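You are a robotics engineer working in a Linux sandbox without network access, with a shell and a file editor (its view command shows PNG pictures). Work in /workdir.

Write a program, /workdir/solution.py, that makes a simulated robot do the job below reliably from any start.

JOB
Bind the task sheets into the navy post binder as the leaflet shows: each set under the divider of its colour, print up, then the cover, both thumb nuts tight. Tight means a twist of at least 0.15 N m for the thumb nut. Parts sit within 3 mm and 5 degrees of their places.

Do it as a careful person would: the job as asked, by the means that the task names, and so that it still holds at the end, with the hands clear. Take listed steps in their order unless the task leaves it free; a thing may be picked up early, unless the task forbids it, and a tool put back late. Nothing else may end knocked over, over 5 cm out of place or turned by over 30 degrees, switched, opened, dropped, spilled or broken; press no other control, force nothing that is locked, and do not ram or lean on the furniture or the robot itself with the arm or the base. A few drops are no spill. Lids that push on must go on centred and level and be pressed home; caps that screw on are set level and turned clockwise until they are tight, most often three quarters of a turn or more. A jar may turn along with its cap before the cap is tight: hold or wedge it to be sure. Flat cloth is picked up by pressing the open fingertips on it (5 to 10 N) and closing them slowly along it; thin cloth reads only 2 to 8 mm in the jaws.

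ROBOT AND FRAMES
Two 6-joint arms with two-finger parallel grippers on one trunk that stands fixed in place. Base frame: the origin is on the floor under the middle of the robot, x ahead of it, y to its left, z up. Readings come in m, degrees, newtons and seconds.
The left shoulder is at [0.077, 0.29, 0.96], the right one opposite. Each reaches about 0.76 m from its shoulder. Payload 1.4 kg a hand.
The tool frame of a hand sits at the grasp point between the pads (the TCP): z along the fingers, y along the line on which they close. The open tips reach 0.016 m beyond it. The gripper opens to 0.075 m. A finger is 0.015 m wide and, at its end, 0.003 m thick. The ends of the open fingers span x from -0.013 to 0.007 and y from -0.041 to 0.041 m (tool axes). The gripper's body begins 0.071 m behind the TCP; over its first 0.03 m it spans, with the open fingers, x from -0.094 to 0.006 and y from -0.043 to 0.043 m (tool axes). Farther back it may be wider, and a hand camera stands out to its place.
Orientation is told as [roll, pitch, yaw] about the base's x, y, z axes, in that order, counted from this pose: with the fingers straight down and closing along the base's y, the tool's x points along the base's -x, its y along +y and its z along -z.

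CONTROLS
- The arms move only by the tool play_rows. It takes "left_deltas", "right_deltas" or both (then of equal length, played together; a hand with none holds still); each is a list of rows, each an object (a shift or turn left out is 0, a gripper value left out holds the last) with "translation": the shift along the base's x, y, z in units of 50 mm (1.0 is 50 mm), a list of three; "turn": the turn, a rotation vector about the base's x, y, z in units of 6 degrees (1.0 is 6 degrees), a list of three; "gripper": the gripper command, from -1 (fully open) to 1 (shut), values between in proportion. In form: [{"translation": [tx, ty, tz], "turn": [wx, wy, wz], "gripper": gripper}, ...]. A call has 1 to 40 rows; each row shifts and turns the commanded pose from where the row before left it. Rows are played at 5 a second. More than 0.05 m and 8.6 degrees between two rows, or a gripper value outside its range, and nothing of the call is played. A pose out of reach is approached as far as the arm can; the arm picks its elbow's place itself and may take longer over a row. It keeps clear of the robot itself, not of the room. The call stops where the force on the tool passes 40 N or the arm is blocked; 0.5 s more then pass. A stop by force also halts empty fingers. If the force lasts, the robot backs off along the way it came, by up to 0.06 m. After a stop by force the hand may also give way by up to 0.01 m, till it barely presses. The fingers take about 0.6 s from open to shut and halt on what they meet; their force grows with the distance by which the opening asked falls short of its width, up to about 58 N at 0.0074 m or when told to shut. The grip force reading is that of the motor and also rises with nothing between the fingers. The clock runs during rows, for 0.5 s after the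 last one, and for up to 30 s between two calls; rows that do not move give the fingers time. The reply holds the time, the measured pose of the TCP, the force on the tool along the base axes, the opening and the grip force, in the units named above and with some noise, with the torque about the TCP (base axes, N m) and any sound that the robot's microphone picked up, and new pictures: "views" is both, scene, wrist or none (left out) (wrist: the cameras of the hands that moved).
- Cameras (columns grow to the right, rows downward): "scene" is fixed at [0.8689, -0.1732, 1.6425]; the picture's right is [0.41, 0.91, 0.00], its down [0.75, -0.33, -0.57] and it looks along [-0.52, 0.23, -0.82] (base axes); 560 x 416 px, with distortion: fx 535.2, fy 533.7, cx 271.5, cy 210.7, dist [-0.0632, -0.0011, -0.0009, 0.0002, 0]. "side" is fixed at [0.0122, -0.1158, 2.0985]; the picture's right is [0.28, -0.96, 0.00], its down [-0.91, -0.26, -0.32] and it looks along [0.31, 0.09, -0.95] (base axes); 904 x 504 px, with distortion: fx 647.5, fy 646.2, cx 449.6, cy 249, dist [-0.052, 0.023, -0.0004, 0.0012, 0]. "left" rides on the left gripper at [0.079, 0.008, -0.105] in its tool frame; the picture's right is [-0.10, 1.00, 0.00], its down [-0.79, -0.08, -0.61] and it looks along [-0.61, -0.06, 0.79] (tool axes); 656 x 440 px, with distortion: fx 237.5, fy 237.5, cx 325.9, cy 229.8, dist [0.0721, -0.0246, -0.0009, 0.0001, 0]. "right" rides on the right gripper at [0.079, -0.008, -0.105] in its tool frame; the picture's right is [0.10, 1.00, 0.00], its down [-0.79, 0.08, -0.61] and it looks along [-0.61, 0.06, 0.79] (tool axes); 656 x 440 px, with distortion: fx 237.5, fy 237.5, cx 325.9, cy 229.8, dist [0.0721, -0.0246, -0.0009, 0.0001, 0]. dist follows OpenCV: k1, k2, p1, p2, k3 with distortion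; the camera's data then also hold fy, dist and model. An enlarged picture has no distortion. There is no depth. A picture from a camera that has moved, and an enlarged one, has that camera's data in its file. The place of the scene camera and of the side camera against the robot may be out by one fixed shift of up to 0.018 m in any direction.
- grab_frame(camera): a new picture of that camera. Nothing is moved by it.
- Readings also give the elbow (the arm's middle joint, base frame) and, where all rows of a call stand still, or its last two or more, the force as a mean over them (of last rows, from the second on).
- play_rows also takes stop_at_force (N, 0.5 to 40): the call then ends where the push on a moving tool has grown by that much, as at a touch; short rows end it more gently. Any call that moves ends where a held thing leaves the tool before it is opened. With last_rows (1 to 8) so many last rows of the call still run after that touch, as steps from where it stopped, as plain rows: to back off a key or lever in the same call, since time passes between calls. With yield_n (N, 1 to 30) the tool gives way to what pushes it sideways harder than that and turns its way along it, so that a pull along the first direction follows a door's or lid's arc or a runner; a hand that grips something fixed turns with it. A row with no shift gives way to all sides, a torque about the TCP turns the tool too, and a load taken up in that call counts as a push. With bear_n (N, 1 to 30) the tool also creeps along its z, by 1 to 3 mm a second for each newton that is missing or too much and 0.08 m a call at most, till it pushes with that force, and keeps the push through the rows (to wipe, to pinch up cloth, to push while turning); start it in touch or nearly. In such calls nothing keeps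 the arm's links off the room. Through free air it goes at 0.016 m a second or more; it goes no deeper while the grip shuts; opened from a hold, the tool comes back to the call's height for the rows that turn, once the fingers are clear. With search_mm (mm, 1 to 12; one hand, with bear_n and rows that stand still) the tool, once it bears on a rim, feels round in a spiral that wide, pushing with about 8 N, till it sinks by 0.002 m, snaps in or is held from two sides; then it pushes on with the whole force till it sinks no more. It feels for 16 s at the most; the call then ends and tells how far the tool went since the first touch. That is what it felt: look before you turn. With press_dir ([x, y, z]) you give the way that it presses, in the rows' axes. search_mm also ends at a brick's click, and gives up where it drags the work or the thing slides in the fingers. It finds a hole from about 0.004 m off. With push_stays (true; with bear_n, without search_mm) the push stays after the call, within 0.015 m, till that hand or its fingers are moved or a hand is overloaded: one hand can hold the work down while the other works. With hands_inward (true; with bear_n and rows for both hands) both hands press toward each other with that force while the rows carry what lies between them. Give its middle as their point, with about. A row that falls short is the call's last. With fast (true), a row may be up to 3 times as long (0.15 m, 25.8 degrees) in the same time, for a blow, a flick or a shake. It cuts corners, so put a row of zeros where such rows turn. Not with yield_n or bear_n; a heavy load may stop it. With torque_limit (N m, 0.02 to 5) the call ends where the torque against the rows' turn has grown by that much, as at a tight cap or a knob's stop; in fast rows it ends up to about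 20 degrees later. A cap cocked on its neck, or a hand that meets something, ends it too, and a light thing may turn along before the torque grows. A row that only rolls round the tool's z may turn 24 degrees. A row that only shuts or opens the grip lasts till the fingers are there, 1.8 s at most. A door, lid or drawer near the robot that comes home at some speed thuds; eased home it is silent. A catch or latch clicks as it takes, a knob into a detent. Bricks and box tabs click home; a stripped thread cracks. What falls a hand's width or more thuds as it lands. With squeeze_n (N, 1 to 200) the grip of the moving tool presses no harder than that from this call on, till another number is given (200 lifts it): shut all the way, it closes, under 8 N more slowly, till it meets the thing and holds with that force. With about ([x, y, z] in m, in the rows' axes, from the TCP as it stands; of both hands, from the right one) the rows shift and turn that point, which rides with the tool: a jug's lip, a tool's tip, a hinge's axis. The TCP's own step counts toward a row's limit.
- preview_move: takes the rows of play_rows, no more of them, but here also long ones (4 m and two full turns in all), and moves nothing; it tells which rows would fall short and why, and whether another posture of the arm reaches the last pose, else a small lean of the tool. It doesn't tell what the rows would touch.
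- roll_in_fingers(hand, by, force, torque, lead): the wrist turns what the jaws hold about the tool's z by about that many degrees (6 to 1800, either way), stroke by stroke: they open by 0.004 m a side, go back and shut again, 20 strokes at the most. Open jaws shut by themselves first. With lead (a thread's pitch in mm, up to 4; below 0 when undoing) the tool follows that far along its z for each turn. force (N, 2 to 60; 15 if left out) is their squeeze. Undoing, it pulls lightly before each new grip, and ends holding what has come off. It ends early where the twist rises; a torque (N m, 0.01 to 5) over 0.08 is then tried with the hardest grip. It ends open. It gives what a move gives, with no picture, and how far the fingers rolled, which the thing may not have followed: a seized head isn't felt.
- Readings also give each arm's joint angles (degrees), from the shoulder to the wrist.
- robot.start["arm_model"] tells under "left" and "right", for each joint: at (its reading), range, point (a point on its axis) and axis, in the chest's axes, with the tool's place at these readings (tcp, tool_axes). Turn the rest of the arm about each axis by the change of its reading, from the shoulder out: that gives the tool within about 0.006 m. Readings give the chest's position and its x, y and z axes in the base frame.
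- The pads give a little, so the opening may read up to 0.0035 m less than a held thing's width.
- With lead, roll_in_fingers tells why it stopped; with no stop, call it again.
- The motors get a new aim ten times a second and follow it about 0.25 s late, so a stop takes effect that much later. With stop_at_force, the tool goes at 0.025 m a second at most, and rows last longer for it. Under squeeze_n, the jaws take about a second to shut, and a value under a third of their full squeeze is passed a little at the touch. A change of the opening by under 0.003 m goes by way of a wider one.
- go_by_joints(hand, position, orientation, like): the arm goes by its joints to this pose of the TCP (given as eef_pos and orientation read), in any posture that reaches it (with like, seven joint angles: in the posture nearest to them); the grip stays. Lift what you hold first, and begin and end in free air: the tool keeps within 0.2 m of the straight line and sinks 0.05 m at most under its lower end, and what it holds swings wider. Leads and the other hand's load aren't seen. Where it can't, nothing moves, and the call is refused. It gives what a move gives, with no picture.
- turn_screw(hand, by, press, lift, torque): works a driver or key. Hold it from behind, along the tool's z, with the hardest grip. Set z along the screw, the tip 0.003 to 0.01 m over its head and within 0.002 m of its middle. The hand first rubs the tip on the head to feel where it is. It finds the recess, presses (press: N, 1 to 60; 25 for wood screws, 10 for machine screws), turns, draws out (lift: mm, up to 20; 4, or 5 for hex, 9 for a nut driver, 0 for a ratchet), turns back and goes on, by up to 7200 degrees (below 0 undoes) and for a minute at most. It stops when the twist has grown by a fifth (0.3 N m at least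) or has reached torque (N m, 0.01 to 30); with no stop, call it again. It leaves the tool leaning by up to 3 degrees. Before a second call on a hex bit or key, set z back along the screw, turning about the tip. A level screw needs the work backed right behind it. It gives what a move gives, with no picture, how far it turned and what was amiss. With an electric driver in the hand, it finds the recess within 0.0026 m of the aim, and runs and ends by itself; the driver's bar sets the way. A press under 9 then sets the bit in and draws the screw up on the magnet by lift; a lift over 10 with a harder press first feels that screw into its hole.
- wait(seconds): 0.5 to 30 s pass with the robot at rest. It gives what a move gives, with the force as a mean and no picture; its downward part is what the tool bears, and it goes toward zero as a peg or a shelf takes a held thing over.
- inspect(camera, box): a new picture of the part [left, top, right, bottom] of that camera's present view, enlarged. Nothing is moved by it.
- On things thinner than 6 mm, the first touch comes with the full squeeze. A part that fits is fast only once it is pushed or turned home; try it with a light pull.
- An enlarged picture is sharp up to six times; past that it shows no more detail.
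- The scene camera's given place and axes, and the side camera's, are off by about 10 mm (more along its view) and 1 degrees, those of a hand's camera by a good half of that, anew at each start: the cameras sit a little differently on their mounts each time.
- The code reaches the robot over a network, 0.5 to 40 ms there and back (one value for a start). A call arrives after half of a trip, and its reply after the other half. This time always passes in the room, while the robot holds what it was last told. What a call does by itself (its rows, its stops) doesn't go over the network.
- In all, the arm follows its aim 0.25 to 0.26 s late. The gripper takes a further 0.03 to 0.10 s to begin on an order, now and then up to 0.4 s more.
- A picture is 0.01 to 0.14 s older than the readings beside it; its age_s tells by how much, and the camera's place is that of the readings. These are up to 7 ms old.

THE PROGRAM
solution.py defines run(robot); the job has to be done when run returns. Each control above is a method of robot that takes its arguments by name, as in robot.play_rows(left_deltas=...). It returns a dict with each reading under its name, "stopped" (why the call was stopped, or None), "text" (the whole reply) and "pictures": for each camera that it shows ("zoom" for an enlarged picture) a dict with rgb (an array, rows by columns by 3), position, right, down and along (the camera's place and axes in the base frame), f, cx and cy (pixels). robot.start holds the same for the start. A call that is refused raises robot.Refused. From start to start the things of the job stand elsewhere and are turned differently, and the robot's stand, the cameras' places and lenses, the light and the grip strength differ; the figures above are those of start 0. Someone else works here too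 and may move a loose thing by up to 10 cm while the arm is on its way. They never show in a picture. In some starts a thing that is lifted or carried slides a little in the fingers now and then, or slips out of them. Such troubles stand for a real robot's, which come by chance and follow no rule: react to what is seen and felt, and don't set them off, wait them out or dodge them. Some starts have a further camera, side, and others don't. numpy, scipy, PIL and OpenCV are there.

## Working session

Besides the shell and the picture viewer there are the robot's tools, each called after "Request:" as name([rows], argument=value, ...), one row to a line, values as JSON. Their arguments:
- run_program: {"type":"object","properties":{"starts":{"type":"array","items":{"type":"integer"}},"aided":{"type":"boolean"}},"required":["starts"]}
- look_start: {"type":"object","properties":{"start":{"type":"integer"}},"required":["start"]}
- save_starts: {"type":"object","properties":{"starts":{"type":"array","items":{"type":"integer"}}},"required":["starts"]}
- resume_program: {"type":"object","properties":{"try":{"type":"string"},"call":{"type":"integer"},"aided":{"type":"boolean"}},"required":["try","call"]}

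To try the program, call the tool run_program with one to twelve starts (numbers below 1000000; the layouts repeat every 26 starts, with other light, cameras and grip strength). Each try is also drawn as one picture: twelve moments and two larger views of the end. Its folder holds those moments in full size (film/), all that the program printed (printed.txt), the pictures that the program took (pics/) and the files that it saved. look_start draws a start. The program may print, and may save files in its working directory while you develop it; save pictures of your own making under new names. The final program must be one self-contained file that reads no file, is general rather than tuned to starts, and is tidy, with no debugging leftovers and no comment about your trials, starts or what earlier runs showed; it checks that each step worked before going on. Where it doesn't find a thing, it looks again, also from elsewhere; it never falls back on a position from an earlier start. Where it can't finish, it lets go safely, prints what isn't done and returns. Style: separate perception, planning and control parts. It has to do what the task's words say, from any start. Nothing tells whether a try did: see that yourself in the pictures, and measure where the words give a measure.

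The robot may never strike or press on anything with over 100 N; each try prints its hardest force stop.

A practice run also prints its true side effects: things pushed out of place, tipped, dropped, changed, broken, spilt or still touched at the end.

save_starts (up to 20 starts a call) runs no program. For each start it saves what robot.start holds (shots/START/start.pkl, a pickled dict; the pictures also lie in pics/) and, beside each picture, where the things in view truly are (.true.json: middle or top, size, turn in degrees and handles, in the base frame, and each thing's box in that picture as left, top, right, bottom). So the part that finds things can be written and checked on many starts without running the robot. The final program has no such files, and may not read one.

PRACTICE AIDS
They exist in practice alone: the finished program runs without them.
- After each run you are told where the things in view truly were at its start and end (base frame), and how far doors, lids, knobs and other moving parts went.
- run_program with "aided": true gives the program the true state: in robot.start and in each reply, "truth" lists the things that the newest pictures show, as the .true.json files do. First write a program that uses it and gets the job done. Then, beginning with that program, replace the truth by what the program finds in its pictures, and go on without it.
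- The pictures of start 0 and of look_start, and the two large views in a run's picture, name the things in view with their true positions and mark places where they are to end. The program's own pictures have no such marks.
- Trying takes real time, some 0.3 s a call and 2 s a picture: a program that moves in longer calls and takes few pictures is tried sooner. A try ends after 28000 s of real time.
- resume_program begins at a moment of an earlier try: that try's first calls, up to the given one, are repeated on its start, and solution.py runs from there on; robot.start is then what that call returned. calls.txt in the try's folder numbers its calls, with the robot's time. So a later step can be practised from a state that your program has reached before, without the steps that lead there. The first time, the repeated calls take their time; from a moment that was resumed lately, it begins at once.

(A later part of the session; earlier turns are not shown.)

```bash
cd /workdir/dev; cat src/55_task.py
```

```text
SHEET_OPENING = 0.016
SHEET_PITCH = 8 * DEG      # the fore edge rides higher than the holes, for the gripper's body to clear the desk


def edge_grasp(sheet, hand, along, tilt, rolled=False, depth=0.006):
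    """A tool's pose in a sheet's frame: the right hand's on the fore edge, the left hand's on the spine."""
    edge = shift(sheet.fore, 0, 0) if hand == "right" else shift(sheet.spine, 0, 0) @ turn(0, 0, np.pi)
    square = frame(np.array([[0.0, 0.0, -1.0], [-1.0, 0.0, 0.0], [0.0, 1.0, 0.0]]))
    return edge @ shift(-depth, along, 0) @ square @ turn(0, -tilt, 0) @ turn(0, 0, np.pi * rolled)


def edge_grasps(sheet, hand, depth=0.006):
    places = ((-0.04, 30), (0.0, 0), (0.04, -30), (0.0, 30), (0.0, -30), (-0.06, 45), (0.06, -45))
    return [edge_grasp(sheet, hand, along, tilt * DEG, rolled, depth) for along, tilt in places for rolled in (False, True)]


def filing_grasp(sheet):
    return edge_grasps(sheet, "right")[0]


def sheet_exit(scene, hand):
    """Tool poses that take a sheet that has just been gripped up to where it is free of the sorter."""
    room, tool, sorter = Room(scene, hand, alone=True), scene.pose(hand), scene.pose("sorter")
    first = shift(0, 0, 0.04) @ tool
    ways = grid([0.05, 0.08, 0.12, 0.16, 0.18, 0.2], [0.0, 0.03, 0.06, 0.09], np.array([0, -10, -20, 10]) * DEG)
    for up, back, swing in sorted(ways, key=lambda way: way[0] + way[1] + 0.15 * abs(way[2])):
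        end = shift(*tool[:3, 3] + [0, 0, up] - back * sorter[:3, 0]) @ turn(*swing * sorter[:3, 1]) @ frame(tool[:3, :3])
        joints = room.reach(end, room.here, TRANSIT_CLEARANCE)
        if joints is None:
            continue
        load = move(end, room.load[:, :3]) + np.array([0.03, 0.06, 0.09])[:, None, None] * sorter[:3, 1]
        if (min(box_distance(load, *solid).min() for solid in room.solids) > TRANSIT_CLEARANCE
                and room.line([first, end], room.here) is not None):
            return first, end
    return (first,)


def over_posts(height, back=0.0):
    """A carried sheet's pose in the binder's frame, with its holes so high over the desk."""
    return shift(back, 0, height) @ turn(0, -SHEET_PITCH, 0)


def filing_ease(room, binder, grasp=filing_grasp(SHEETS[0])):
    """Below zero if the right arm has little room to lay a sheet that it holds so into a binder that stands so."""
    ease, joints = np.inf, None
    for height, back in ((0.028, 0), (0.028, 0.05), (0.07, 0.04)):
        joints = room.arm.solve(binder @ over_posts(height, back) @ grasp, joints)
        if joints is None:
            return -1.0
        ease = min(ease, room.slack(joints) / (10 * DEG), (room.clearance(joints) - 0.008) / 0.025)
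    return ease


def filing_room(scene):
    return Room(scene, "right", without=("desk", "binder"), opening=0.01, empty=True, alone=True)


def binder_suits(scene):
    room, binder = filing_room(scene), scene.pose("binder")
    ease = filing_ease(room, binder)
    if ease < -0.3 or plate_gap(scene, [binder @ PLATE_MIDDLE])[0] < 0:
        return False
    return ease > 0.1 or ease > filing_ease(room, binder_place(scene) @ inverse(PLATE_MIDDLE)) - 0.3


def grasp_suits(scene, sheet):
    """Whether the sheet in the right hand is held well enough to be laid into the binder."""
    room, binder, grasp = filing_room(scene), scene.pose("binder"), scene.pose("right", sheet.name)
    bite = -box_distance(move(grasp, [0, 0, TIP_Z]), np.eye(4), (sheet.body[0] - [0, 0, 1], sheet.body[1] + [0, 0, 1]))
    return bite > 0.007 and filing_ease(room, binder, grasp) > min(0.0, filing_ease(room, binder)) - 0.15


def plate_gap(scene, middles):
    """For poses of the plate's middle: its least distance from the things on the desk and from the desk's edge."""
    half = (PLATE[1] - PLATE[0]) / 2
    rim = np.array([p for p in grid(np.linspace(-1, 1, 12), np.linspace(-1, 1, 15), [1.0]) if np.abs(p[:2]).max() == 1])
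    points = np.array([move(pose, rim * half) for pose in middles])
    gaps = [box_distance(points, *solid).min(1) for solid in scene.solids(without=("desk", "binder"))]
    return np.min(gaps + [np.array([pose[0, 3] for pose in middles]) - scene.front - 0.08], 0)


def desk_steps(stops):
    """Short steps (x, y, yaw) from stop to stop."""
    return [a + (b - a) * share for a, b in zip(stops, stops[1:])
            for share in np.linspace(0, 1, int(np.linalg.norm((b - a) * [1, 1, 0.12]) / 0.015) + 2)[1:]]


def binder_place(scene):
    """The best place on the desk for the middle of the binder."""
    room, middle, now = filing_room(scene), (scene.front + scene.back) / 2, yaw_of(scene.pose("binder"))

    def merit(place):
        (x, y, yaw), pose = place, on_desk(*place)
        ease = min(filing_ease(room, pose @ inverse(PLATE_MIDDLE)), (plate_gap(scene, [pose])[0] - 0.01) / 0.02, 1)
        return ease - 0.1 * abs(wrap(yaw - now)) - abs(x - middle) - 0.5 * abs(y - 0.38)

    best = max(grid(middle + np.array([-0.04, -0.02, 0, 0.02]), np.arange(0.26, 0.47, 0.04),
                    np.arange(-120, -59, 15) * DEG), key=merit)
    return on_desk(*max(best + grid([-0.01, 0, 0.01], [-0.02, 0, 0.02], [-5 * DEG, 0, 5 * DEG]), key=merit))


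def binder_way(scene):
    """Poses along which the binder's middle gets to a place that suits the right arm."""
    start, goal, middle = scene.pose("binder") @ PLATE_MIDDLE, binder_place(scene), (scene.front + scene.back) / 2
    ways = []
    for x, y, laps in grid(middle + np.array([-0.05, -0.025, 0]), np.arange(0.2, 0.47, 0.05), [0, 1]):
        angle = wrap(yaw_of(goal) - yaw_of(start))
        angle -= laps * np.sign(angle) * 2 * np.pi
        for early, late in ((0, 1), (0.5, 0.5), (0, 0.5)):
            stops = np.array([[*start[:2, 3], 0], [x, y, early * angle], [x, y, late * angle], [*goal[:2, 3], angle]])
            way = [on_desk(sx, sy, yaw_of(start) + yaw) for sx, sy, yaw in desk_steps(stops)]
            ways.append((len(way) + 400 * np.maximum(0, 0.012 - plate_gap(scene, way)).sum(), way))
    return min(ways, key=lambda pair: pair[0])[1]


POST_OPENING = 0.026


def post_stroke(scene, way):
    """The grasp of a post, in the binder's frame, that gets farthest along a way, and how many steps it gets."""
    room, binder = Room(scene, "left", without=("desk", "binder"), opening=POST_OPENING), scene.pose("binder")
    strokes = []
    for post, yaw, tilt in itertools.product(POSTS, np.arange(-120, 121, 20) * DEG, np.array([0, 15, 30]) * DEG):
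        height = min(stack_top(scene.bound) + 0.008 + 0.008 * np.sin(tilt), POST_TOP - 0.006)
        pose = upright(*move(binder, post + [0, 0, height]), yaw, tilt) @ shift(0, 0, -TIP_Z)
        joints = room.reach(pose, clearance=0.008)
        if joints is None or room.reach(shift(0, 0, 0.07) @ pose, joints, 0.008) is None:
            continue
        grasp = inverse(binder) @ pose
        steps, ease = room.extent([middle @ inverse(PLATE_MIDDLE) @ grasp for middle in way], 0.008, joints)
        if steps:
            strokes.append((steps + ease - tilt / (10 * DEG), grasp, steps))
    return max(strokes, key=lambda stroke: stroke[0])[1:] if strokes else (None, 0)


def is_threaded(scene, sheet):
    """Whether a sheet has come down print up with both holes over the posts."""
    pose = scene.pose(sheet.name, "binder")
    holes = move(pose, POSTS) - POSTS
    return pose[2, 2] > 0.9 and np.abs(holes[:, :2]).max() < 3 * MM and holes[:, 2].max() < POST_TOP - 2 * MM


@dataclass
class Pick:
    """How a hand takes a fallen sheet by an edge. The poses are the tool's, in the sheet's frame."""
    hand: str
    grasp: np.ndarray
    opening: float
    beside: np.ndarray
    under: np.ndarray      # the lower finger is under the edge
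    raised: np.ndarray     # the sheet has been hinged up to the slope of the fingers


def hook(sheet, hand, grasp, dip):
    """A pick with the fingers sloping against the sheet by an angle: above zero from the side of its print."""
    near, far, out = (sheet.fore, sheet.spine, 1) if hand == "right" else (sheet.spine, sheet.fore, -1)
    hinge = shift(far, 0, 0) @ turn(0, -out * dip, 0) @ shift(-far, 0, 0)
    opening, edge = SHEET_OPENING + 0.03 * abs(np.sin(dip)), np.array([near, 0, 0])
    lift = np.sign(dip) * ((opening - sheet.thickness) / 2 - 0.004) * hinge[:3, 2]
    under = shift(*edge - move(hinge, edge) + lift) @ hinge @ grasp
    return Pick(hand, grasp, opening, shift(out * 0.05, 0, 0) @ under, under, hinge @ grasp)


def edge_pick(scene, sheet):
    """The best pick of a fallen sheet, or None if no finger fits under its long edges."""
    pose, picks = scene.pose(sheet.name), []
    for hand, depth, dip in itertools.product(HANDS, (0.006, -0.002), np.array([0, 12, 24, 36]) * DEG):
        room = Room(scene, hand, without=[sheet.name], alone=True)
        for index, grasp in enumerate(edge_grasps(sheet, hand, depth)):
            pick = hook(sheet, hand, grasp, dip * np.sign(pose[2, 2]))
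            room.opening = pick.opening
            if room.hand_clearance(pose @ pick.under) < 1.5 * MM:
                continue
            path = room.visit([pose @ pick.beside, pose @ pick.under, shift(0, 0, 0.04) @ pose @ pick.raised])
            if path is not None and (gaps := room.clearance(path)).min() > 1.5 * MM:
                ease = min(room.slack(path).min() / (8 * DEG), gaps[1] / 0.006, gaps[[0, 2]].min() / 0.012, 1)
                picks.append((ease + 60 * depth - dip - 0.03 * index + 0.5 * (hand == "right" and index == 0), pick))
    return max(picks, key=lambda pair: pair[0])[1] if picks else None


PINCH_CORNER = 0.005     # x of the fingertips' square corner, in the tool's frame
PINCH_SQUEEZE = 15       # N; a harder grip rides up out of the hole
SPINE_HEIGHT, OVERHANG = 0.047, 0.045
PROPPED_YAW = -78 * DEG  # a sheet that points this way has its spine toward the left hand


def face_up(pose):
    """The frame of a lying sheet, turned over about its x if the print is down."""
    return pose if pose[2, 2] > 0 else pose @ turn(np.pi, 0, 0)


def pinch_width(sheet):
    return sheet.half_length - POSTS[1, 1] - HOLE_RADIUS


def hole_pinch(sheet, post, way):
    """A tool's pose on a lying sheet: one fingertip's corner at the top of a hole, the other past the short edge."""
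    side = np.sign(POSTS[post, 1])
    lean = turn(-side * (sheet.thickness - 1.5 * MM) / 2 / pinch_width(sheet), 0, 0)
    return (shift(*POSTS[post] + [0, 0, sheet.thickness / 2]) @ lean @ upright(0, 0, 0, (1 - way) * np.pi / 2, 35 * DEG)
            @ shift(-PINCH_CORNER, side * way * (pinch_width(sheet) / 2 + 0.005), -TIP_Z))


def prop_way(scene, sheet):
    """Poses along which a lying sheet is drawn, with its spine raised, until that overhangs the posts."""
    binder = scene.pose("binder")
    start = inverse(binder) @ face_up(scene.pose(sheet.name)) @ sheet.middle
    skew = np.clip(wrap(PROPPED_YAW - yaw_of(binder)), -25 * DEG, 25 * DEG)
    angle, along = wrap(yaw_of(start) - skew), np.array([np.cos(skew), np.sin(skew)])
    goal = (sheet.middle[0, 3] - sheet.spine - OVERHANG) * along
    if abs(angle) > 50 * DEG:
        turning = [[0.14, 0, skew + angle], [0.14, 0, skew]]
    else:
        turning = [[*goal + np.clip(np.linalg.norm(start[:2, 3] - goal) / 2, 0, 0.07) * along, skew]]
    stops = np.array([[*start[:2, 3], skew + angle], *turning, [*goal, skew]])
    raised = inverse(sheet.middle) @ shift(0, 0, SPINE_HEIGHT) @ turn(0, 12 * DEG, 0)
    return [binder @ shift(x, y, 0) @ turn(0, 0, yaw) @ raised for x, y, yaw in [stops[0], *desk_steps(stops)]]


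def pinch_stroke(scene, sheet, way):
    """The hole pinch that gets farthest along a way, and how many steps it gets."""
    room = Room(scene, "left", without=("desk", "binder", sheet.name), opening=FULL_OPENING, alone=True)
    lies, strokes = face_up(scene.pose(sheet.name)), []
    for post, side in itertools.product((0, 1), (1, -1)):
        grasp = hole_pinch(sheet, post, side)
        steps, ease = room.extent([lies @ grasp] + [pose @ grasp for pose in way], 0.006)
        if steps > 2:
            strokes.append((steps + ease, grasp, steps - 1))
    return max(strokes, key=lambda stroke: stroke[0])[1:] if strokes else (None, 0)


HANDOVER_OPENING = 0.034


def meeting(scene, sheet, giver, grasps):
    """A pose in the air at which a carried sheet can change hands, and the first of some grasps that can take it."""
    held = scene.pose(giver, sheet.name)
    giving = Room(scene, giver, alone=True)
    taking = Room(scene, OTHER[giver], opening=HANDOVER_OPENING, alone=True)
    places = grid([0.36, 0.42, 0.48], [0.05, 0.15, -0.05], [1.1, 1.16], np.array([-80, -100, -120]) * DEG,
                  np.array([0, -30, 150, 180]) * DEG)
    poses = [shift(x, y, z) @ turn(0, 0, yaw) @ turn(roll, 0, 0) @ inverse(sheet.middle) for x, y, z, yaw, roll in places]
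    given = [(ease, pose) for pose in poses if (ease := giving.ease([pose @ held, pose @ held @ shift(0, 0, -0.05)])) > 0]
    for grasp in grasps:
        eases = [min(1.0, ease, taking.ease([pose @ grasp, pose @ grasp @ shift(0, 0, -0.07)])) for ease, pose in given]
        if max(eases, default=0) > 0.15:
            return given[np.argmax(eases)][1], grasp
    raise Trouble(f"there is no place to hand the {sheet.name} over")


def waiting_pose(scene):
    """Joint angles at which the right hand keeps its sheet clear of the binder."""
    room, name = Room(scene, "right", alone=True), scene.held["right"]
    held = inverse(SHEET_NAMED[name].middle) @ scene.pose("right", name)
    for z, y, x, yaw in grid([1.02, 1.1], [-0.05, 0.03, 0.1], [0.38, 0.44], np.array([-70, -90, -110]) * DEG):
        if (joints := room.reach(shift(x, y, z) @ turn(0, 0, yaw) @ held, clearance=TRANSIT_CLEARANCE)) is not None:
            return joints
    raise Trouble("the right hand has no place to wait")


def laying_pose(scene, hand):
    """A tool pose at which a carried sheet slopes down to the free desk, with its far edge about to touch."""
    sheet = SHEET_NAMED[scene.held[hand]]
    room, held = Room(scene, hand, without=["desk"], alone=True), scene.pose(hand, sheet.name)
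    far, out = (sheet.spine, 1) if hand == "right" else (sheet.fore, -1)
    ys = scene.pose("sorter")[1, 3] + np.array([0.27, 0.32, 0.23, 0.4, 0.5])
    for slope, y, yaw, roll in grid(np.array([14, 25]) * DEG, ys, np.array([-90, -110, -70]) * DEG, [0, np.pi]):
        lies = on_desk((scene.front + scene.back) / 2, y, yaw) @ inverse(sheet.middle)
        pose = lies @ shift(far, 0, 0.006) @ turn(0, -out * slope, 0) @ shift(-far, 0, 0) @ turn(roll, 0, 0) @ held
        if all(room.reach(shift(0, 0, height) @ pose, clearance=0.003) is not None for height in (0, 0.04)):
            return pose
    raise Trouble(f"there is no place to lay the {sheet.name} down")


def taker_grasps(sheet, hand):
    """The grasps by which a hand takes a sheet from the other, the most useful first."""
    grasps = edge_grasps(sheet, hand)
    return [grasps[i] for i in ((0, 3, 2) if hand == "right" else (5, 13, 4))]


NUT_OPENING = 0.042
STROKE_OPENING = 0.035
NUT_APPROACH = 0.05
STROKE_TILT = np.arctan(ROLL_AXIS_X / WRIST_Z)     # the wrist stands still over the nut while the hand turns


def nut_grasp(yaw, tilt=0.0):
    """The tool's pose in a nut's frame, with the fingertips a little past the middle of its wheel."""
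    return upright(0, 0, (NUT_HEIGHT - NUT_WHEEL) / 2, yaw, tilt) @ shift(0, 0, 0.0035 - TIP_Z)


def nut_ease(room, pose):
    """Below zero if a hand cannot come down to a tool pose at a nut."""
    joints = room.reach(shift(0, 0, 0.006) @ pose)
    above = None if joints is None else room.reach(pose @ shift(0, 0, -NUT_APPROACH), joints)
    if above is None:
        return -1.0
    path = np.linspace(joints, above, 4)
    return min(1.0, (room.clearance(path).min() - 0.002) / 0.005, room.slack(path).min() / (8 * DEG))


def fit_to_screw(grasp):
    """Whether a nut that is held so can be set on a post in view of the hand's camera."""
    return grasp[2, 2] < -0.8 and grasp[2, 0] < 0.15 and abs(grasp[2, 1]) < 0.2


def nut_pick(scene, name):
    """The hand that is to take a nut and its grasp, or None."""
    nut, picks = scene.pose(name), []
    for hand in HANDS:
        room = Room(scene, hand, without=[name], opening=NUT_OPENING, alone=True)
        for yaw, tilt in grid(np.arange(0, 360, 15) * DEG, np.array([0, 15, 30, 45, 60, 75, -20, -40, -60]) * DEG):
            grasp = nut_grasp(yaw, tilt)
            pose = nut @ grasp
            if pose[2, 2] < -0.65 and abs(pose[2, 1]) < 0.4 and (ease := nut_ease(room, pose)) > -0.6:
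                direct = hand == "left" and fit_to_screw(grasp) and ease > 0
                handy = STROKE_TILT if hand == "left" else 30 * DEG
                awkward = 2 * abs(tilt - handy) + 2 * abs(pose[2, 1]) + 0.1 * abs(yaw_of(pose @ FINGERS_DOWN))
                picks.append((ease + 4 * min(ease, 0) + 2 * direct - awkward, hand, grasp))
    return max(picks, key=lambda pick: pick[0])[1:] if picks else None


def nut_stop(scene, hand, name):
    """A level, free place for a carried nut to be set down, from which the left hand can take it squarely."""
    room, grasp = Room(scene, hand, opening=NUT_OPENING, empty=True, alone=True), scene.pose(hand, name)
    left = Room(scene, "left", opening=NUT_OPENING, empty=True, alone=True)
    around = grid([-0.018, 0, 0.018], [-0.018, 0, 0.018], [0.004])
    solids, stops = scene.solids(without=["desk"]), []
    for x, y in grid(scene.front + np.geomspace(0.02, 0.15, 8), np.arange(-0.09, 0.25, 0.03)):
        foot = np.array([x, y, scene.support([x, y, 0])])
        if (foot[2] > DESK_Z + 0.01 or any(scene.support(foot + offset) != foot[2] for offset in around)
                or min(box_distance(foot + around, *solid).min() for solid in solids) < 0.002):
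            continue
        lies = shift(*foot) @ shift(0, 0, NUT_HEIGHT / 2)
        onward = max(nut_ease(left, lies @ nut_grasp(yaw * DEG, STROKE_TILT)) for yaw in (-60, -20, 20))
        for yaw in np.arange(-20, 101, 30) * DEG * (1 if hand == "right" else -1) if onward > 0 else ():
            place = lies @ turn(0, 0, yaw - yaw_of(grasp @ FINGERS_DOWN))
            ease = min(onward, nut_ease(room, place @ grasp))
            if ease > 0:
                stops.append((ease + min(x - scene.front, 0.06) / 0.05 - 30 * (foot[2] - DESK_Z), place))
    if not stops:
        raise Trouble("there is no place to set a nut down")
    return max(stops, key=lambda stop: stop[0])[1]


def nut_on_post(post, height):
    """A nut's pose in the binder's frame, with its foot so high over a post's tip."""
    return shift(*POSTS[post]) @ shift(0, 0, POST_TOP + NUT_HEIGHT / 2 + height)


def nut_stroke(scene, name, nut, grasp, longest):
    """Angles about a nut's axis, falling, through which the left hand can turn it."""
    room = Room(scene, "left", without=("binder", "desk", name), opening=NUT_OPENING, empty=True)
    angles = np.arange(180, -180, -10) * DEG - yaw_of(nut @ grasp @ FINGERS_DOWN)
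    for clearance in (0.012, 0.003):
        runs, joints = [[]], None
        for angle in angles:
            joints = room.reach(nut @ turn(0, 0, angle) @ grasp, joints, clearance)
            if joints is None:
                runs.append([])
            else:
                runs[-1].append(angle)
        run = max(runs, key=len)
        if len(run) > 10:
            break
    if len(run) < 5:
        raise Trouble("the left hand has no room to turn the thumb nut")
    spare = max(0, len(run) - 1 - round(longest / (10 * DEG)))
    return run[spare // 2:len(run) - (spare + 1) // 2]
```

```bash
cd /workdir/dev; cat src/50_plan.py; cat t9.py sp.py t_drop.py; cat hook.py
```

```text
# =============================================================================================
# Planning
# =============================================================================================

JOINT_MARGIN = np.array([4, 4, 14, 4, 12, 4]) * DEG
TRANSIT_CLEARANCE = 20 * MM
ARM_GAP = 15 * MM       # the arms keep this much farther from each other than from things


def upright(x, y, z, yaw=0.0, tilt=0.0, lean=0.0):
    """A tool pose with the fingers down, tilted away from its camera's side, leant to the left, then turned."""
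    return shift(x, y, z) @ turn(0, 0, yaw) @ turn(lean, 0, 0) @ FINGERS_DOWN @ turn(0, -tilt, 0)


class Room:
    """The free room of one arm, as the scene stands now. Joint angles are true ones."""

    def __init__(self, scene, hand, without=(), opening=None, empty=False, alone=False):
        self.arm = scene.belief.arms[hand]
        self.here = scene.belief.true_joints(hand)
        self.error = self.here - scene.belief.joints[hand]
        self.opening = scene.belief.opening[hand] if opening is None else opening
        self.load = None if empty else scene.load(hand)
        self.solids = scene.solids(without)
        self.other = None if alone else scene.balls(OTHER[hand])
        self.front, self.back, self.margin = scene.front, scene.back, JOINT_MARGIN

    def slack(self, joints):
        return self.arm.slack(joints - self.error, self.margin)

    def clearance(self, joints):
        centres, radii = arm_balls(self.arm, joints, self.opening, self.load)
        gap = np.min([(box_distance(centres, pose, box) - radii).min(-1) for pose, box in self.solids], 0)
        if self.other is not None:
            gap = np.minimum(gap, ball_gap(centres, radii, *self.other) - ARM_GAP)
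        if self.load is not None:
            load = centres[..., -len(self.load):, :]
            apart = np.linalg.norm(load[..., None, :] - centres[..., None, :6, :], axis=-1)
            over_desk = load[..., 0].mean(-1) - self.front - 0.01
            gap = np.minimum(gap, np.minimum((apart - radii[:6]).min((-1, -2)), over_desk))
        return gap

    def reach(self, pose, near=None, clearance=None):
        """Joint angles for a tool pose, or None if it is out of reach or has less than that clearance."""
        joints = self.arm.solve(pose, near)
        if joints is None or self.slack(joints) < 0 or (clearance is not None and self.clearance(joints) < clearance):
            return None
        return joints

    def hand_clearance(self, pose):
        balls = hand_balls(self.opening)
        return min((box_distance(move(pose, balls[:, :3]), *solid) - balls[:, 3]).min() for solid in self.solids)

    def visit(self, poses, near=None, partly=False):
        """Joint angles for poses that lie near each other; None, or those of the first ones, if one is out of reach."""
        path = []
        for pose in poses:
            near = self.reach(pose, near)
            if near is None:
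                return np.array(path) if partly else None
            path.append(near)

    def ease(self, poses):
        """From 1 up if the arm is at ease at all these poses in the air, below zero if one cannot be had."""
        path = self.visit(poses)
        if path is None:
            return -1.0
        return min(self.slack(path).min() / (12 * DEG), (self.clearance(path).min() - 0.015) / 0.025)

    def extent(self, poses, clearance, near=None):
        """How many of a run of poses the arm gets through, and from 0 to 1 how far it keeps from its limits."""
        path = self.visit(poses, near, partly=True)
        count = int(np.argmax(np.r_[self.clearance(path) < clearance, True])) if len(path) else 0
        return count, min(1.0, self.slack(path[:count]).min() / (10 * DEG)) if count else 0.0

    def line(self, poses, near=None, clearance=None):
        """Joint angles along straight ways through poses, or None."""
        path = [self.reach(poses[0], near)]
        for start, end in zip(poses, poses[1:]):
            step = to_step(inverse(start) @ end)
            count = int(max(np.linalg.norm(step[:3]) / 0.012, np.linalg.norm(step[3:]) / (5 * DEG))) + 1
            for i in range(1, count + 1):
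                if path[-1] is not None:
                    path.append(self.reach(between(start, end, i / count), path[-1]))
        if path[-1] is None or (clearance is not None and self.clearance(np.array(path)).min() < clearance):
            return None

    def route(self, goal):
        """A way through free air to the goal's joint angles: straight if it can be, else by random trees."""
        ends = np.array([self.here, goal])
        at_ends, slack = self.clearance(ends) - 2 * MM, min(0.0, self.slack(ends).min() - 1e-3)

        def free(a, b):
            steps = np.linspace(a, b, int(np.abs(b - a).max() / (2 * DEG)) + 2)
            for part in (steps[::-4], steps):
                eased = (at_ends + 0.06 * np.linalg.norm(part[:, None] - ends, axis=2)).min(1)
                if (self.clearance(part) < np.minimum(TRANSIT_CLEARANCE, eased)).any():
                    return False
            return self.slack(b) >= slack

        path = ends if free(*ends) else shortened(tree_search(ends, free), free)
        return path if self.load is None else self.lowered(path, free)

    def lowered(self, path, free):
        """Bend a way so that the load keeps low and over the middle of the desk."""
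        def price(joints):
            load = (self.arm.forward(joints) @ np.r_[self.load[:, :3].mean(0), 1])[..., :3]
            return (0.15 + load[..., 2] - DESK_Z + 1.5 * np.abs(load[..., 0] - (self.front + self.back) / 2)
                    + 12 * np.maximum(0, 2 * TRANSIT_CLEARANCE - self.clearance(joints)))

        path = np.vstack([np.linspace(a, b, int(np.abs(b - a).max() / (25 * DEG)) + 2)[:-1]
                          for a, b in zip(path, path[1:])] + [path[-1]])
        prices, rng = price(path), np.random.default_rng(0)
        for sigma, i in itertools.product(np.geomspace(9, 3, 10) * DEG, range(1, len(path) - 1)):
            tries = np.vstack([path[i], (2 * path[i] + path[i - 1] + path[i + 1]) / 4 + sigma * rng.normal(size=(20, 6)),
                               path[i] + sigma * rng.normal(size=(20, 6))])
            own = price(tries)
            costs = sum(np.linalg.norm(tries - path[j], axis=1) ** 1.5 * (own + prices[j]) for j in (i - 1, i + 1))
            for k in np.argsort(costs)[:3]:
                if k == 0 or (free(path[i - 1], tries[k]) and free(tries[k], path[i + 1])):
                    path[i], prices[i] = tries[k], own[k]
                    break
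        return path


def tree_search(ends, free):
    """Grow a random tree from each end until they meet."""
    rng = np.random.default_rng(0)
    trees = [[(ends[0], None)], [(ends[1], None)]]
    for attempt in range(1500):
        aim = ends[0] + rng.random() * (ends[1] - ends[0]) + rng.normal(size=6) * rng.uniform(8, 35) * DEG
        own, other = trees[attempt % 2], trees[1 - attempt % 2]
        parent = min(own, key=lambda node: np.linalg.norm(node[0] - aim))
        step = aim - parent[0]
        joints = parent[0] + step * min(1.0, 25 * DEG / np.linalg.norm(step))
        if not free(parent[0], joints):
            continue
        own.append((joints, parent))
        partner = min(other, key=lambda node: np.linalg.norm(node[0] - joints))
        if free(joints, partner[0]):
            path = branch(own[-1])[::-1] + branch(partner)
            return path if attempt % 2 == 0 else path[::-1]
    raise Trouble("no free way for the arm")


def ball_gap(centres, radii, other_centres, other_radii):
    squares = (np.square(centres).sum(-1)[..., None] + np.square(other_centres).sum(-1)
               - 2 * centres @ other_centres.T)
    return (np.sqrt(np.maximum(squares, 0)) - radii[:, None] - other_radii).min((-1, -2))


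def branch(node):
    return [node[0]] + (branch(node[1]) if node[1] else [])


def shortened(path, free):
    for _ in range(2):
        points = [a + (b - a) * share for a, b in zip(path, path[1:]) for share in (0, 0.5)] + [path[-1]]
        path, at = [points[0]], 0
        while at < len(points) - 1:
            at = next((i for i in range(len(points) - 1, at + 1, -1) if free(points[at], points[i])), at + 1)
            path.append(points[at])


GAZE = unit(np.array([0.0, -0.32, 1.0]))     # in a hand camera's frame: clear of the fingers


def viewpoints(scene, hand, point, distance=0.27, yaws=(0, -25, 25, -50, 50, -75, 75), tilts=(0, 12, 24, 36)):
    """Joint angles, the likeliest first, at which a hand's camera has a point in view above the fingers."""
    room = Room(scene, hand)
    in_tool = move(scene.pose(f"{hand} camera", hand), distance * GAZE)
    for yaw, tilt in sorted(itertools.product(yaws, tilts), key=lambda pair: abs(pair[0] - yaws[0]) + 2 * pair[1]):
        joints = room.reach(upright(*point, yaw * DEG, tilt * DEG) @ shift(*-in_tool), clearance=TRANSIT_CLEARANCE)
        if joints is not None:
            yield joints


from sp import *
import time
ims=[]
for a in sys.argv[1:]:
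    r,n=a.split(':'); job,d=load_spot(runs(r)[0],n); t=time.time(); R=job.eyes.spot(d['camera'],d['name'],d['P'])
    print(a,d['camera'],d['true'],round(time.time()-t,1),[round(x[0],2) for x in R[:5]],fmt(R[0][1])); im=draw(job,d,[x[1] for x in R[:3]][::-1]); cv2.putText(im,a,(4,18),0,0.6,(0,255,255),2); ims.append(im)
montage(ims,3,'/workdir/out/a.jpg',1,480)
import sys; from bench import *
def load_spot(run,n):
    d=pickle.load(open(f'{run}/m/spot{n}.pkl','rb')); job=Job(Replay(run)); set_state(job,*pickle.loads(d['state'])); d['P']=Picture(d['pic'],d['wood']); return job,d
def draw(job,d,poses):
    im=(255*(d['P'].rgb[...,::-1]/255.)**(1/1.3)).astype(np.uint8).copy(); sh=SHEET_NAMED[d['name']]
    for pose,col in zip(poses,((0,0,255),(0,255,0),(255,0,0))):
        c=move(inverse(job.eyes.place_of(d['camera']))@pose@inverse(sh.middle),corners(sh.body)[[1,5,7,3]]); cv2.polylines(im,[d['P'].project(c).astype(np.int32)],True,col,1)
    return im
if __name__=='__main__':
    ims=[]
    for a in sys.argv[1:]:
        r,n=a.split(':'); job,d=load_spot(runs(r)[0],n); im=draw(job,d,[d['got'][1]]); cv2.putText(im,a,(4,18),0,0.6,(0,255,255),2); ims.append(im)
    montage(ims,3,'/workdir/out/a.jpg',1,560)

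# forced drops: for each sheet, once, in the exit (0), the transit (1) or the threading (2+)
DROP = dict(plan={}, phase=None, rng=None, share=1.0)
_play, _take = Hand.play, Job.take_sheet
def play(self, rows, **options):
    name = self.scene.held[self.name]
    if self.name == 'right' and name in DROP['plan'] and 'translation' in rows[0]:
        phase, part = DROP['plan'][name]
        if phase > 0: DROP['plan'][name] = (phase - 1, part)
        else:
            del DROP['plan'][name]; k = min(len(rows) - 1, int(part * len(rows)))
            rows = [dict(r) for r in rows[:k + 3]]; rows[k]['gripper'] = 0.2
            _play(self, rows, **options); self.rebase(); self.scene.held[self.name] = None; self.belief.hang(name, None, spread(0.05, 30 * DEG))
            say('DROPPED at row', k, fmt(self.scene.pose(name) @ SHEET_NAMED[name].middle)); raise Slipped(f"the {name} was dropped on purpose")
    return _play(self, rows, **options)
Hand.play = play
def do(self):
    rng = np.random.default_rng(int(abs(self.eyes.robot.start['left_eef_pos'][0]) * 1e4) + SEED)
    for s in SHEETS: DROP['plan'][s.name] = (int(rng.choice(PHASES)), rng.uniform(0.05, 0.9))
    say(DROP['plan'])
    self.persist(self.survey)
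    for sheet in SHEETS: self.persist(self.bind_sheet, sheet, tries=4)
Job.do = do
SEED, PHASES, LIMIT = 0, [1, 1, 1, 1, 1, 1, 2, 4, 7], 2200
# ---- development only ----
import sys, os, pickle, time
np.set_printoptions(linewidth=200, suppress=True, precision=2)
def fmt(T): s = to_step(T); return np.r_[s[:3] * 1e3, s[3:] / DEG].round(1)
LOG = dict(n=0, truth={}, calls=0, clock=0.0, depth=0)
_print = print
def say(*a):
    with open('log.txt', 'a') as f: _print(f"{LOG['calls']:4d} {LOG['clock']:6.1f} " + ' ' * LOG['depth'], *a, file=f)
def print(*a): _print(*a); say('PRINT', *a)
def overlay(pic, shape, pose, screen):
    im = (255 * (pic.rgb[..., ::-1] / 255.) ** (1 / 1.3)).astype(np.uint8).copy()
    p = Probe(pic, shape, pose, screen, 6)
    if p.count:
        f, s = p.nearest(np.zeros(p.count), 1.2)
        for u, ff, ss in zip(p.pixels, f, s):
            cv2.circle(im, tuple((u * 16).astype(int)), 9, (0, 255, 0) if abs(ff) < 1.2 and ss > 0.06 else (0, 0, 255), -1, cv2.LINE_AA, 4)
    return im
_fit, _measure = fit_shape, Eyes.measure
def fit_shape(pictures, shape, guess, cov, screen, *a, **k):
    f = _fit(pictures, shape, guess, cov, screen, *a, **k); LOG['last'] = (pictures, shape, guess, cov, screen, f); LOG.setdefault('first', (guess, cov)); return f
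def pack(pictures): return [dict(rgb=p.rgb.astype(np.uint8), f=p.focal[0], fy=p.focal[1], cx=p.centre[0], cy=p.centre[1], dist=p.distortion) for p in pictures]
def state_of(scene):
    return (scene.__dict__ | {'belief': None, 'filed': [s.name for s in scene.filed], 'fallen': [s.name for s in scene.fallen]}, scene.belief.__dict__ | {'arms': None})
def measure(self, hand, name, *a, **k):
    LOG.pop('first', None); before = self.scene.pose(name, hand + ' camera'); state = pickle.dumps(state_of(self.scene))
    seen = _measure(self, hand, name, *a, **k); pictures, shape, guess, cov, screen, f = LOG['last']; n = LOG['n'] = LOG['n'] + 1
    say(f'm{n} {hand} {name}: {bool(seen)} {f.share:.2f} {f.strength:.2f} {f.count} d', fmt(inverse(before) @ f.pose))
    os.makedirs('m', exist_ok=True)
    cv2.imwrite(f'm/{n}.jpg', np.hstack([np.pad(overlay(p, shape, f.pose, screen), ((0, 80), (0, 0), (0, 0)))[:440] for p in pictures]), [1, 85])
    if not seen or KEEP_ALL:
        pickle.dump(dict(hand=hand, name=name, pics=pack(pictures), wood=pictures[0].wood, guess=LOG['first'][0], cov=LOG['first'][1], screen=(screen.boxes, screen.centres, screen.radii), pose=f.pose, seen=seen, share=f.share, state=state), open(f'm/{n}.pkl', 'wb'))
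    return seen
Eyes.measure = measure
KEEP_ALL = False
LIMIT = 1500
class Spy:
    def __init__(s, robot): s.robot = robot; s.start = robot.start; s.Refused = robot.Refused; s.note(robot.start)
    def note(s, r):
        LOG['clock'] = r.get('clock', LOG['clock']); LOG['reply'] = r if 'left_eef_pos' in r else LOG.get('reply')
        for t in r.get('truth') or []: LOG['truth'].setdefault(t['name'], []).append(t)
    def __getattr__(s, k):
        def call(**a):
            r = getattr(s.robot, k)(**a); LOG['calls'] += 1; s.note(r)
            if LOG['clock'] > LIMIT: raise RuntimeError('limit')
            if r.get('stopped'): say('STOP', k, r['stopped'][:200])
            if r.get('sound'): say('SOUND', r['sound'])
            return r
        return call
def short(x): return (x.hand, fmt(x.grasp).tolist(), round(x.opening, 3)) if isinstance(x, Pick) else tuple(map(short, x)) if isinstance(x, tuple) else round(float(x), 3) if isinstance(x, float) else 'pic' if isinstance(x, Picture) else getattr(x, 'name', None) or (np.round(x, 3).tolist() if isinstance(x, np.ndarray) and x.size <= 3 else '.' if isinstance(x, (np.ndarray, list)) else x)
def trace(cls, name, after=None):
    f = getattr(cls, name)
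    def g(self, *a, **k):
        say('>', name, *map(short, a)); LOG['depth'] += 1
        try:
            r = f(self, *a, **k)
            if r is not None or after: say('=', short(r), after(self, *a) if after else '')
            return r
        except Trouble as t: say('!', t); raise
        finally: LOG['depth'] -= 1
    g.__name__ = name; setattr(cls, name, g)
for _n in [n for n in vars(Job) if not n.startswith('_') and n not in 'do persist rest undone hole_miss nut_miss steer see_binder see_held_nut see_sheet see_screwed_nut'.split()]: trace(Job, _n)
for _n in 'find_sorter find_binder hint'.split(): trace(Eyes, _n)
_find_nuts = Eyes.find_nuts
def find_nuts(self, *a, **k):
    for n in _find_nuts(self, *a, **k): say('found', n, fmt(self.scene.pose(n))[:3], 'tilt', round(np.arccos(self.scene.pose(n)[2, 2]) / DEG)); yield n
Eyes.find_nuts = find_nuts
trace(Eyes, 'desk')
def true_now(name): t = LOG['truth'].get(name, [{}])[-1]; return [t.get(k) for k in ('centre', 'yaw', 'tilt')]
trace(Eyes, 'find_fallen', lambda e, h, s: f"{fmt(e.scene.pose(s.name) @ s.middle)} true {true_now(s.name)}")
_spot = Eyes.spot
def spot(self, camera, name, picture):
    r = _spot(self, camera, name, picture); say('spot', camera, name, round(r[0][0], 2), fmt(r[0][1]))
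    if name in SHEET_NAMED:
        os.makedirs('m', exist_ok=True); pickle.dump(dict(camera=camera, name=name, pic=pack([picture])[0], wood=picture.wood, state=pickle.dumps(state_of(self.scene)), true=true_now(name), got=r[0]), open(f"m/spot{LOG['calls']}.pkl", 'wb'))
    return r
Eyes.spot = spot
trace(Hand, 'shut', lambda h, *a: f'{h.name} {h.opening * 1e3:.1f}')
_hole_miss, _nut_miss = Job.hole_miss, Job.nut_miss
def hole_miss(self, sheet): m = _hole_miss(self, sheet); say('holes', (m * 1e3).round(1).tolist(), 'F', LOG['reply']['right_ft_force']); return m
def nut_miss(self, name, post): m = _nut_miss(self, name, post); say('nut', (m * 1e3).round(1), 'F', LOG['reply']['left_ft_force'], 'T', LOG['reply']['left_wrist_torque']); return m
Job.hole_miss, Job.nut_miss = hole_miss, nut_miss
def snapshot(job, name):
    os.makedirs('snap', exist_ok=True)
    if not os.path.exists('snap/start.pkl'): pickle.dump(dict(job.eyes.robot.start), open('snap/start.pkl', 'wb'))
    pickle.dump((*state_of(job.scene), job.eyes.wood, {h: x.command for h, x in job.hands.items()}, LOG['calls'], LOG['n'], {k: v for k, v in job.__dict__.items() if k not in 'scene belief eyes hands left right'.split()}), open(f"snap/{LOG['calls']}.pkl", 'wb')); say('snap', name)
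def restore(robot, folder, call):
    sc, b, wood, hands, LOG['calls'], LOG['n'], more = pickle.load(open(f'{folder}/snap/{call}.pkl', 'rb')); now = robot.start; robot.start = pickle.load(open(f'{folder}/snap/start.pkl', 'rb')); job = Job(robot)
    job.belief.__dict__.update({k: v for k, v in b.items() if k != 'arms'}); job.scene.__dict__.update({k: v for k, v in sc.items() if k != 'belief'}); job.scene.filed = [s for s in SHEETS if s.name in sc['filed']]; job.scene.fallen = [s for s in SHEETS if s.name in sc.get('fallen', ())]; job.eyes.wood = wood; job.__dict__.update(more)
    for h, c in hands.items(): job.hands[h].command = c
    if 'left_eef_pos' in now: job.belief.take_readings(now)
    return job
def snapping(cls, name):
    f = getattr(cls, name)
    def g(self, *a, **k): snapshot(self, name); return f(self, *a, **k)
    g.__name__ = name; setattr(cls, name, g)
for _n in 'bind_sheet fasten tighten seat_nut finish find_sheet prop_sheet lift_sheet hand_over'.split(): snapping(Job, _n)
_run = run
def run(robot):
    try: _run(Spy(robot))
    except Exception:
        import traceback; say(traceback.format_exc()); _print(traceback.format_exc().splitlines()[-1])
    _print('calls', LOG['calls'], 'clock', LOG['clock'])
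```

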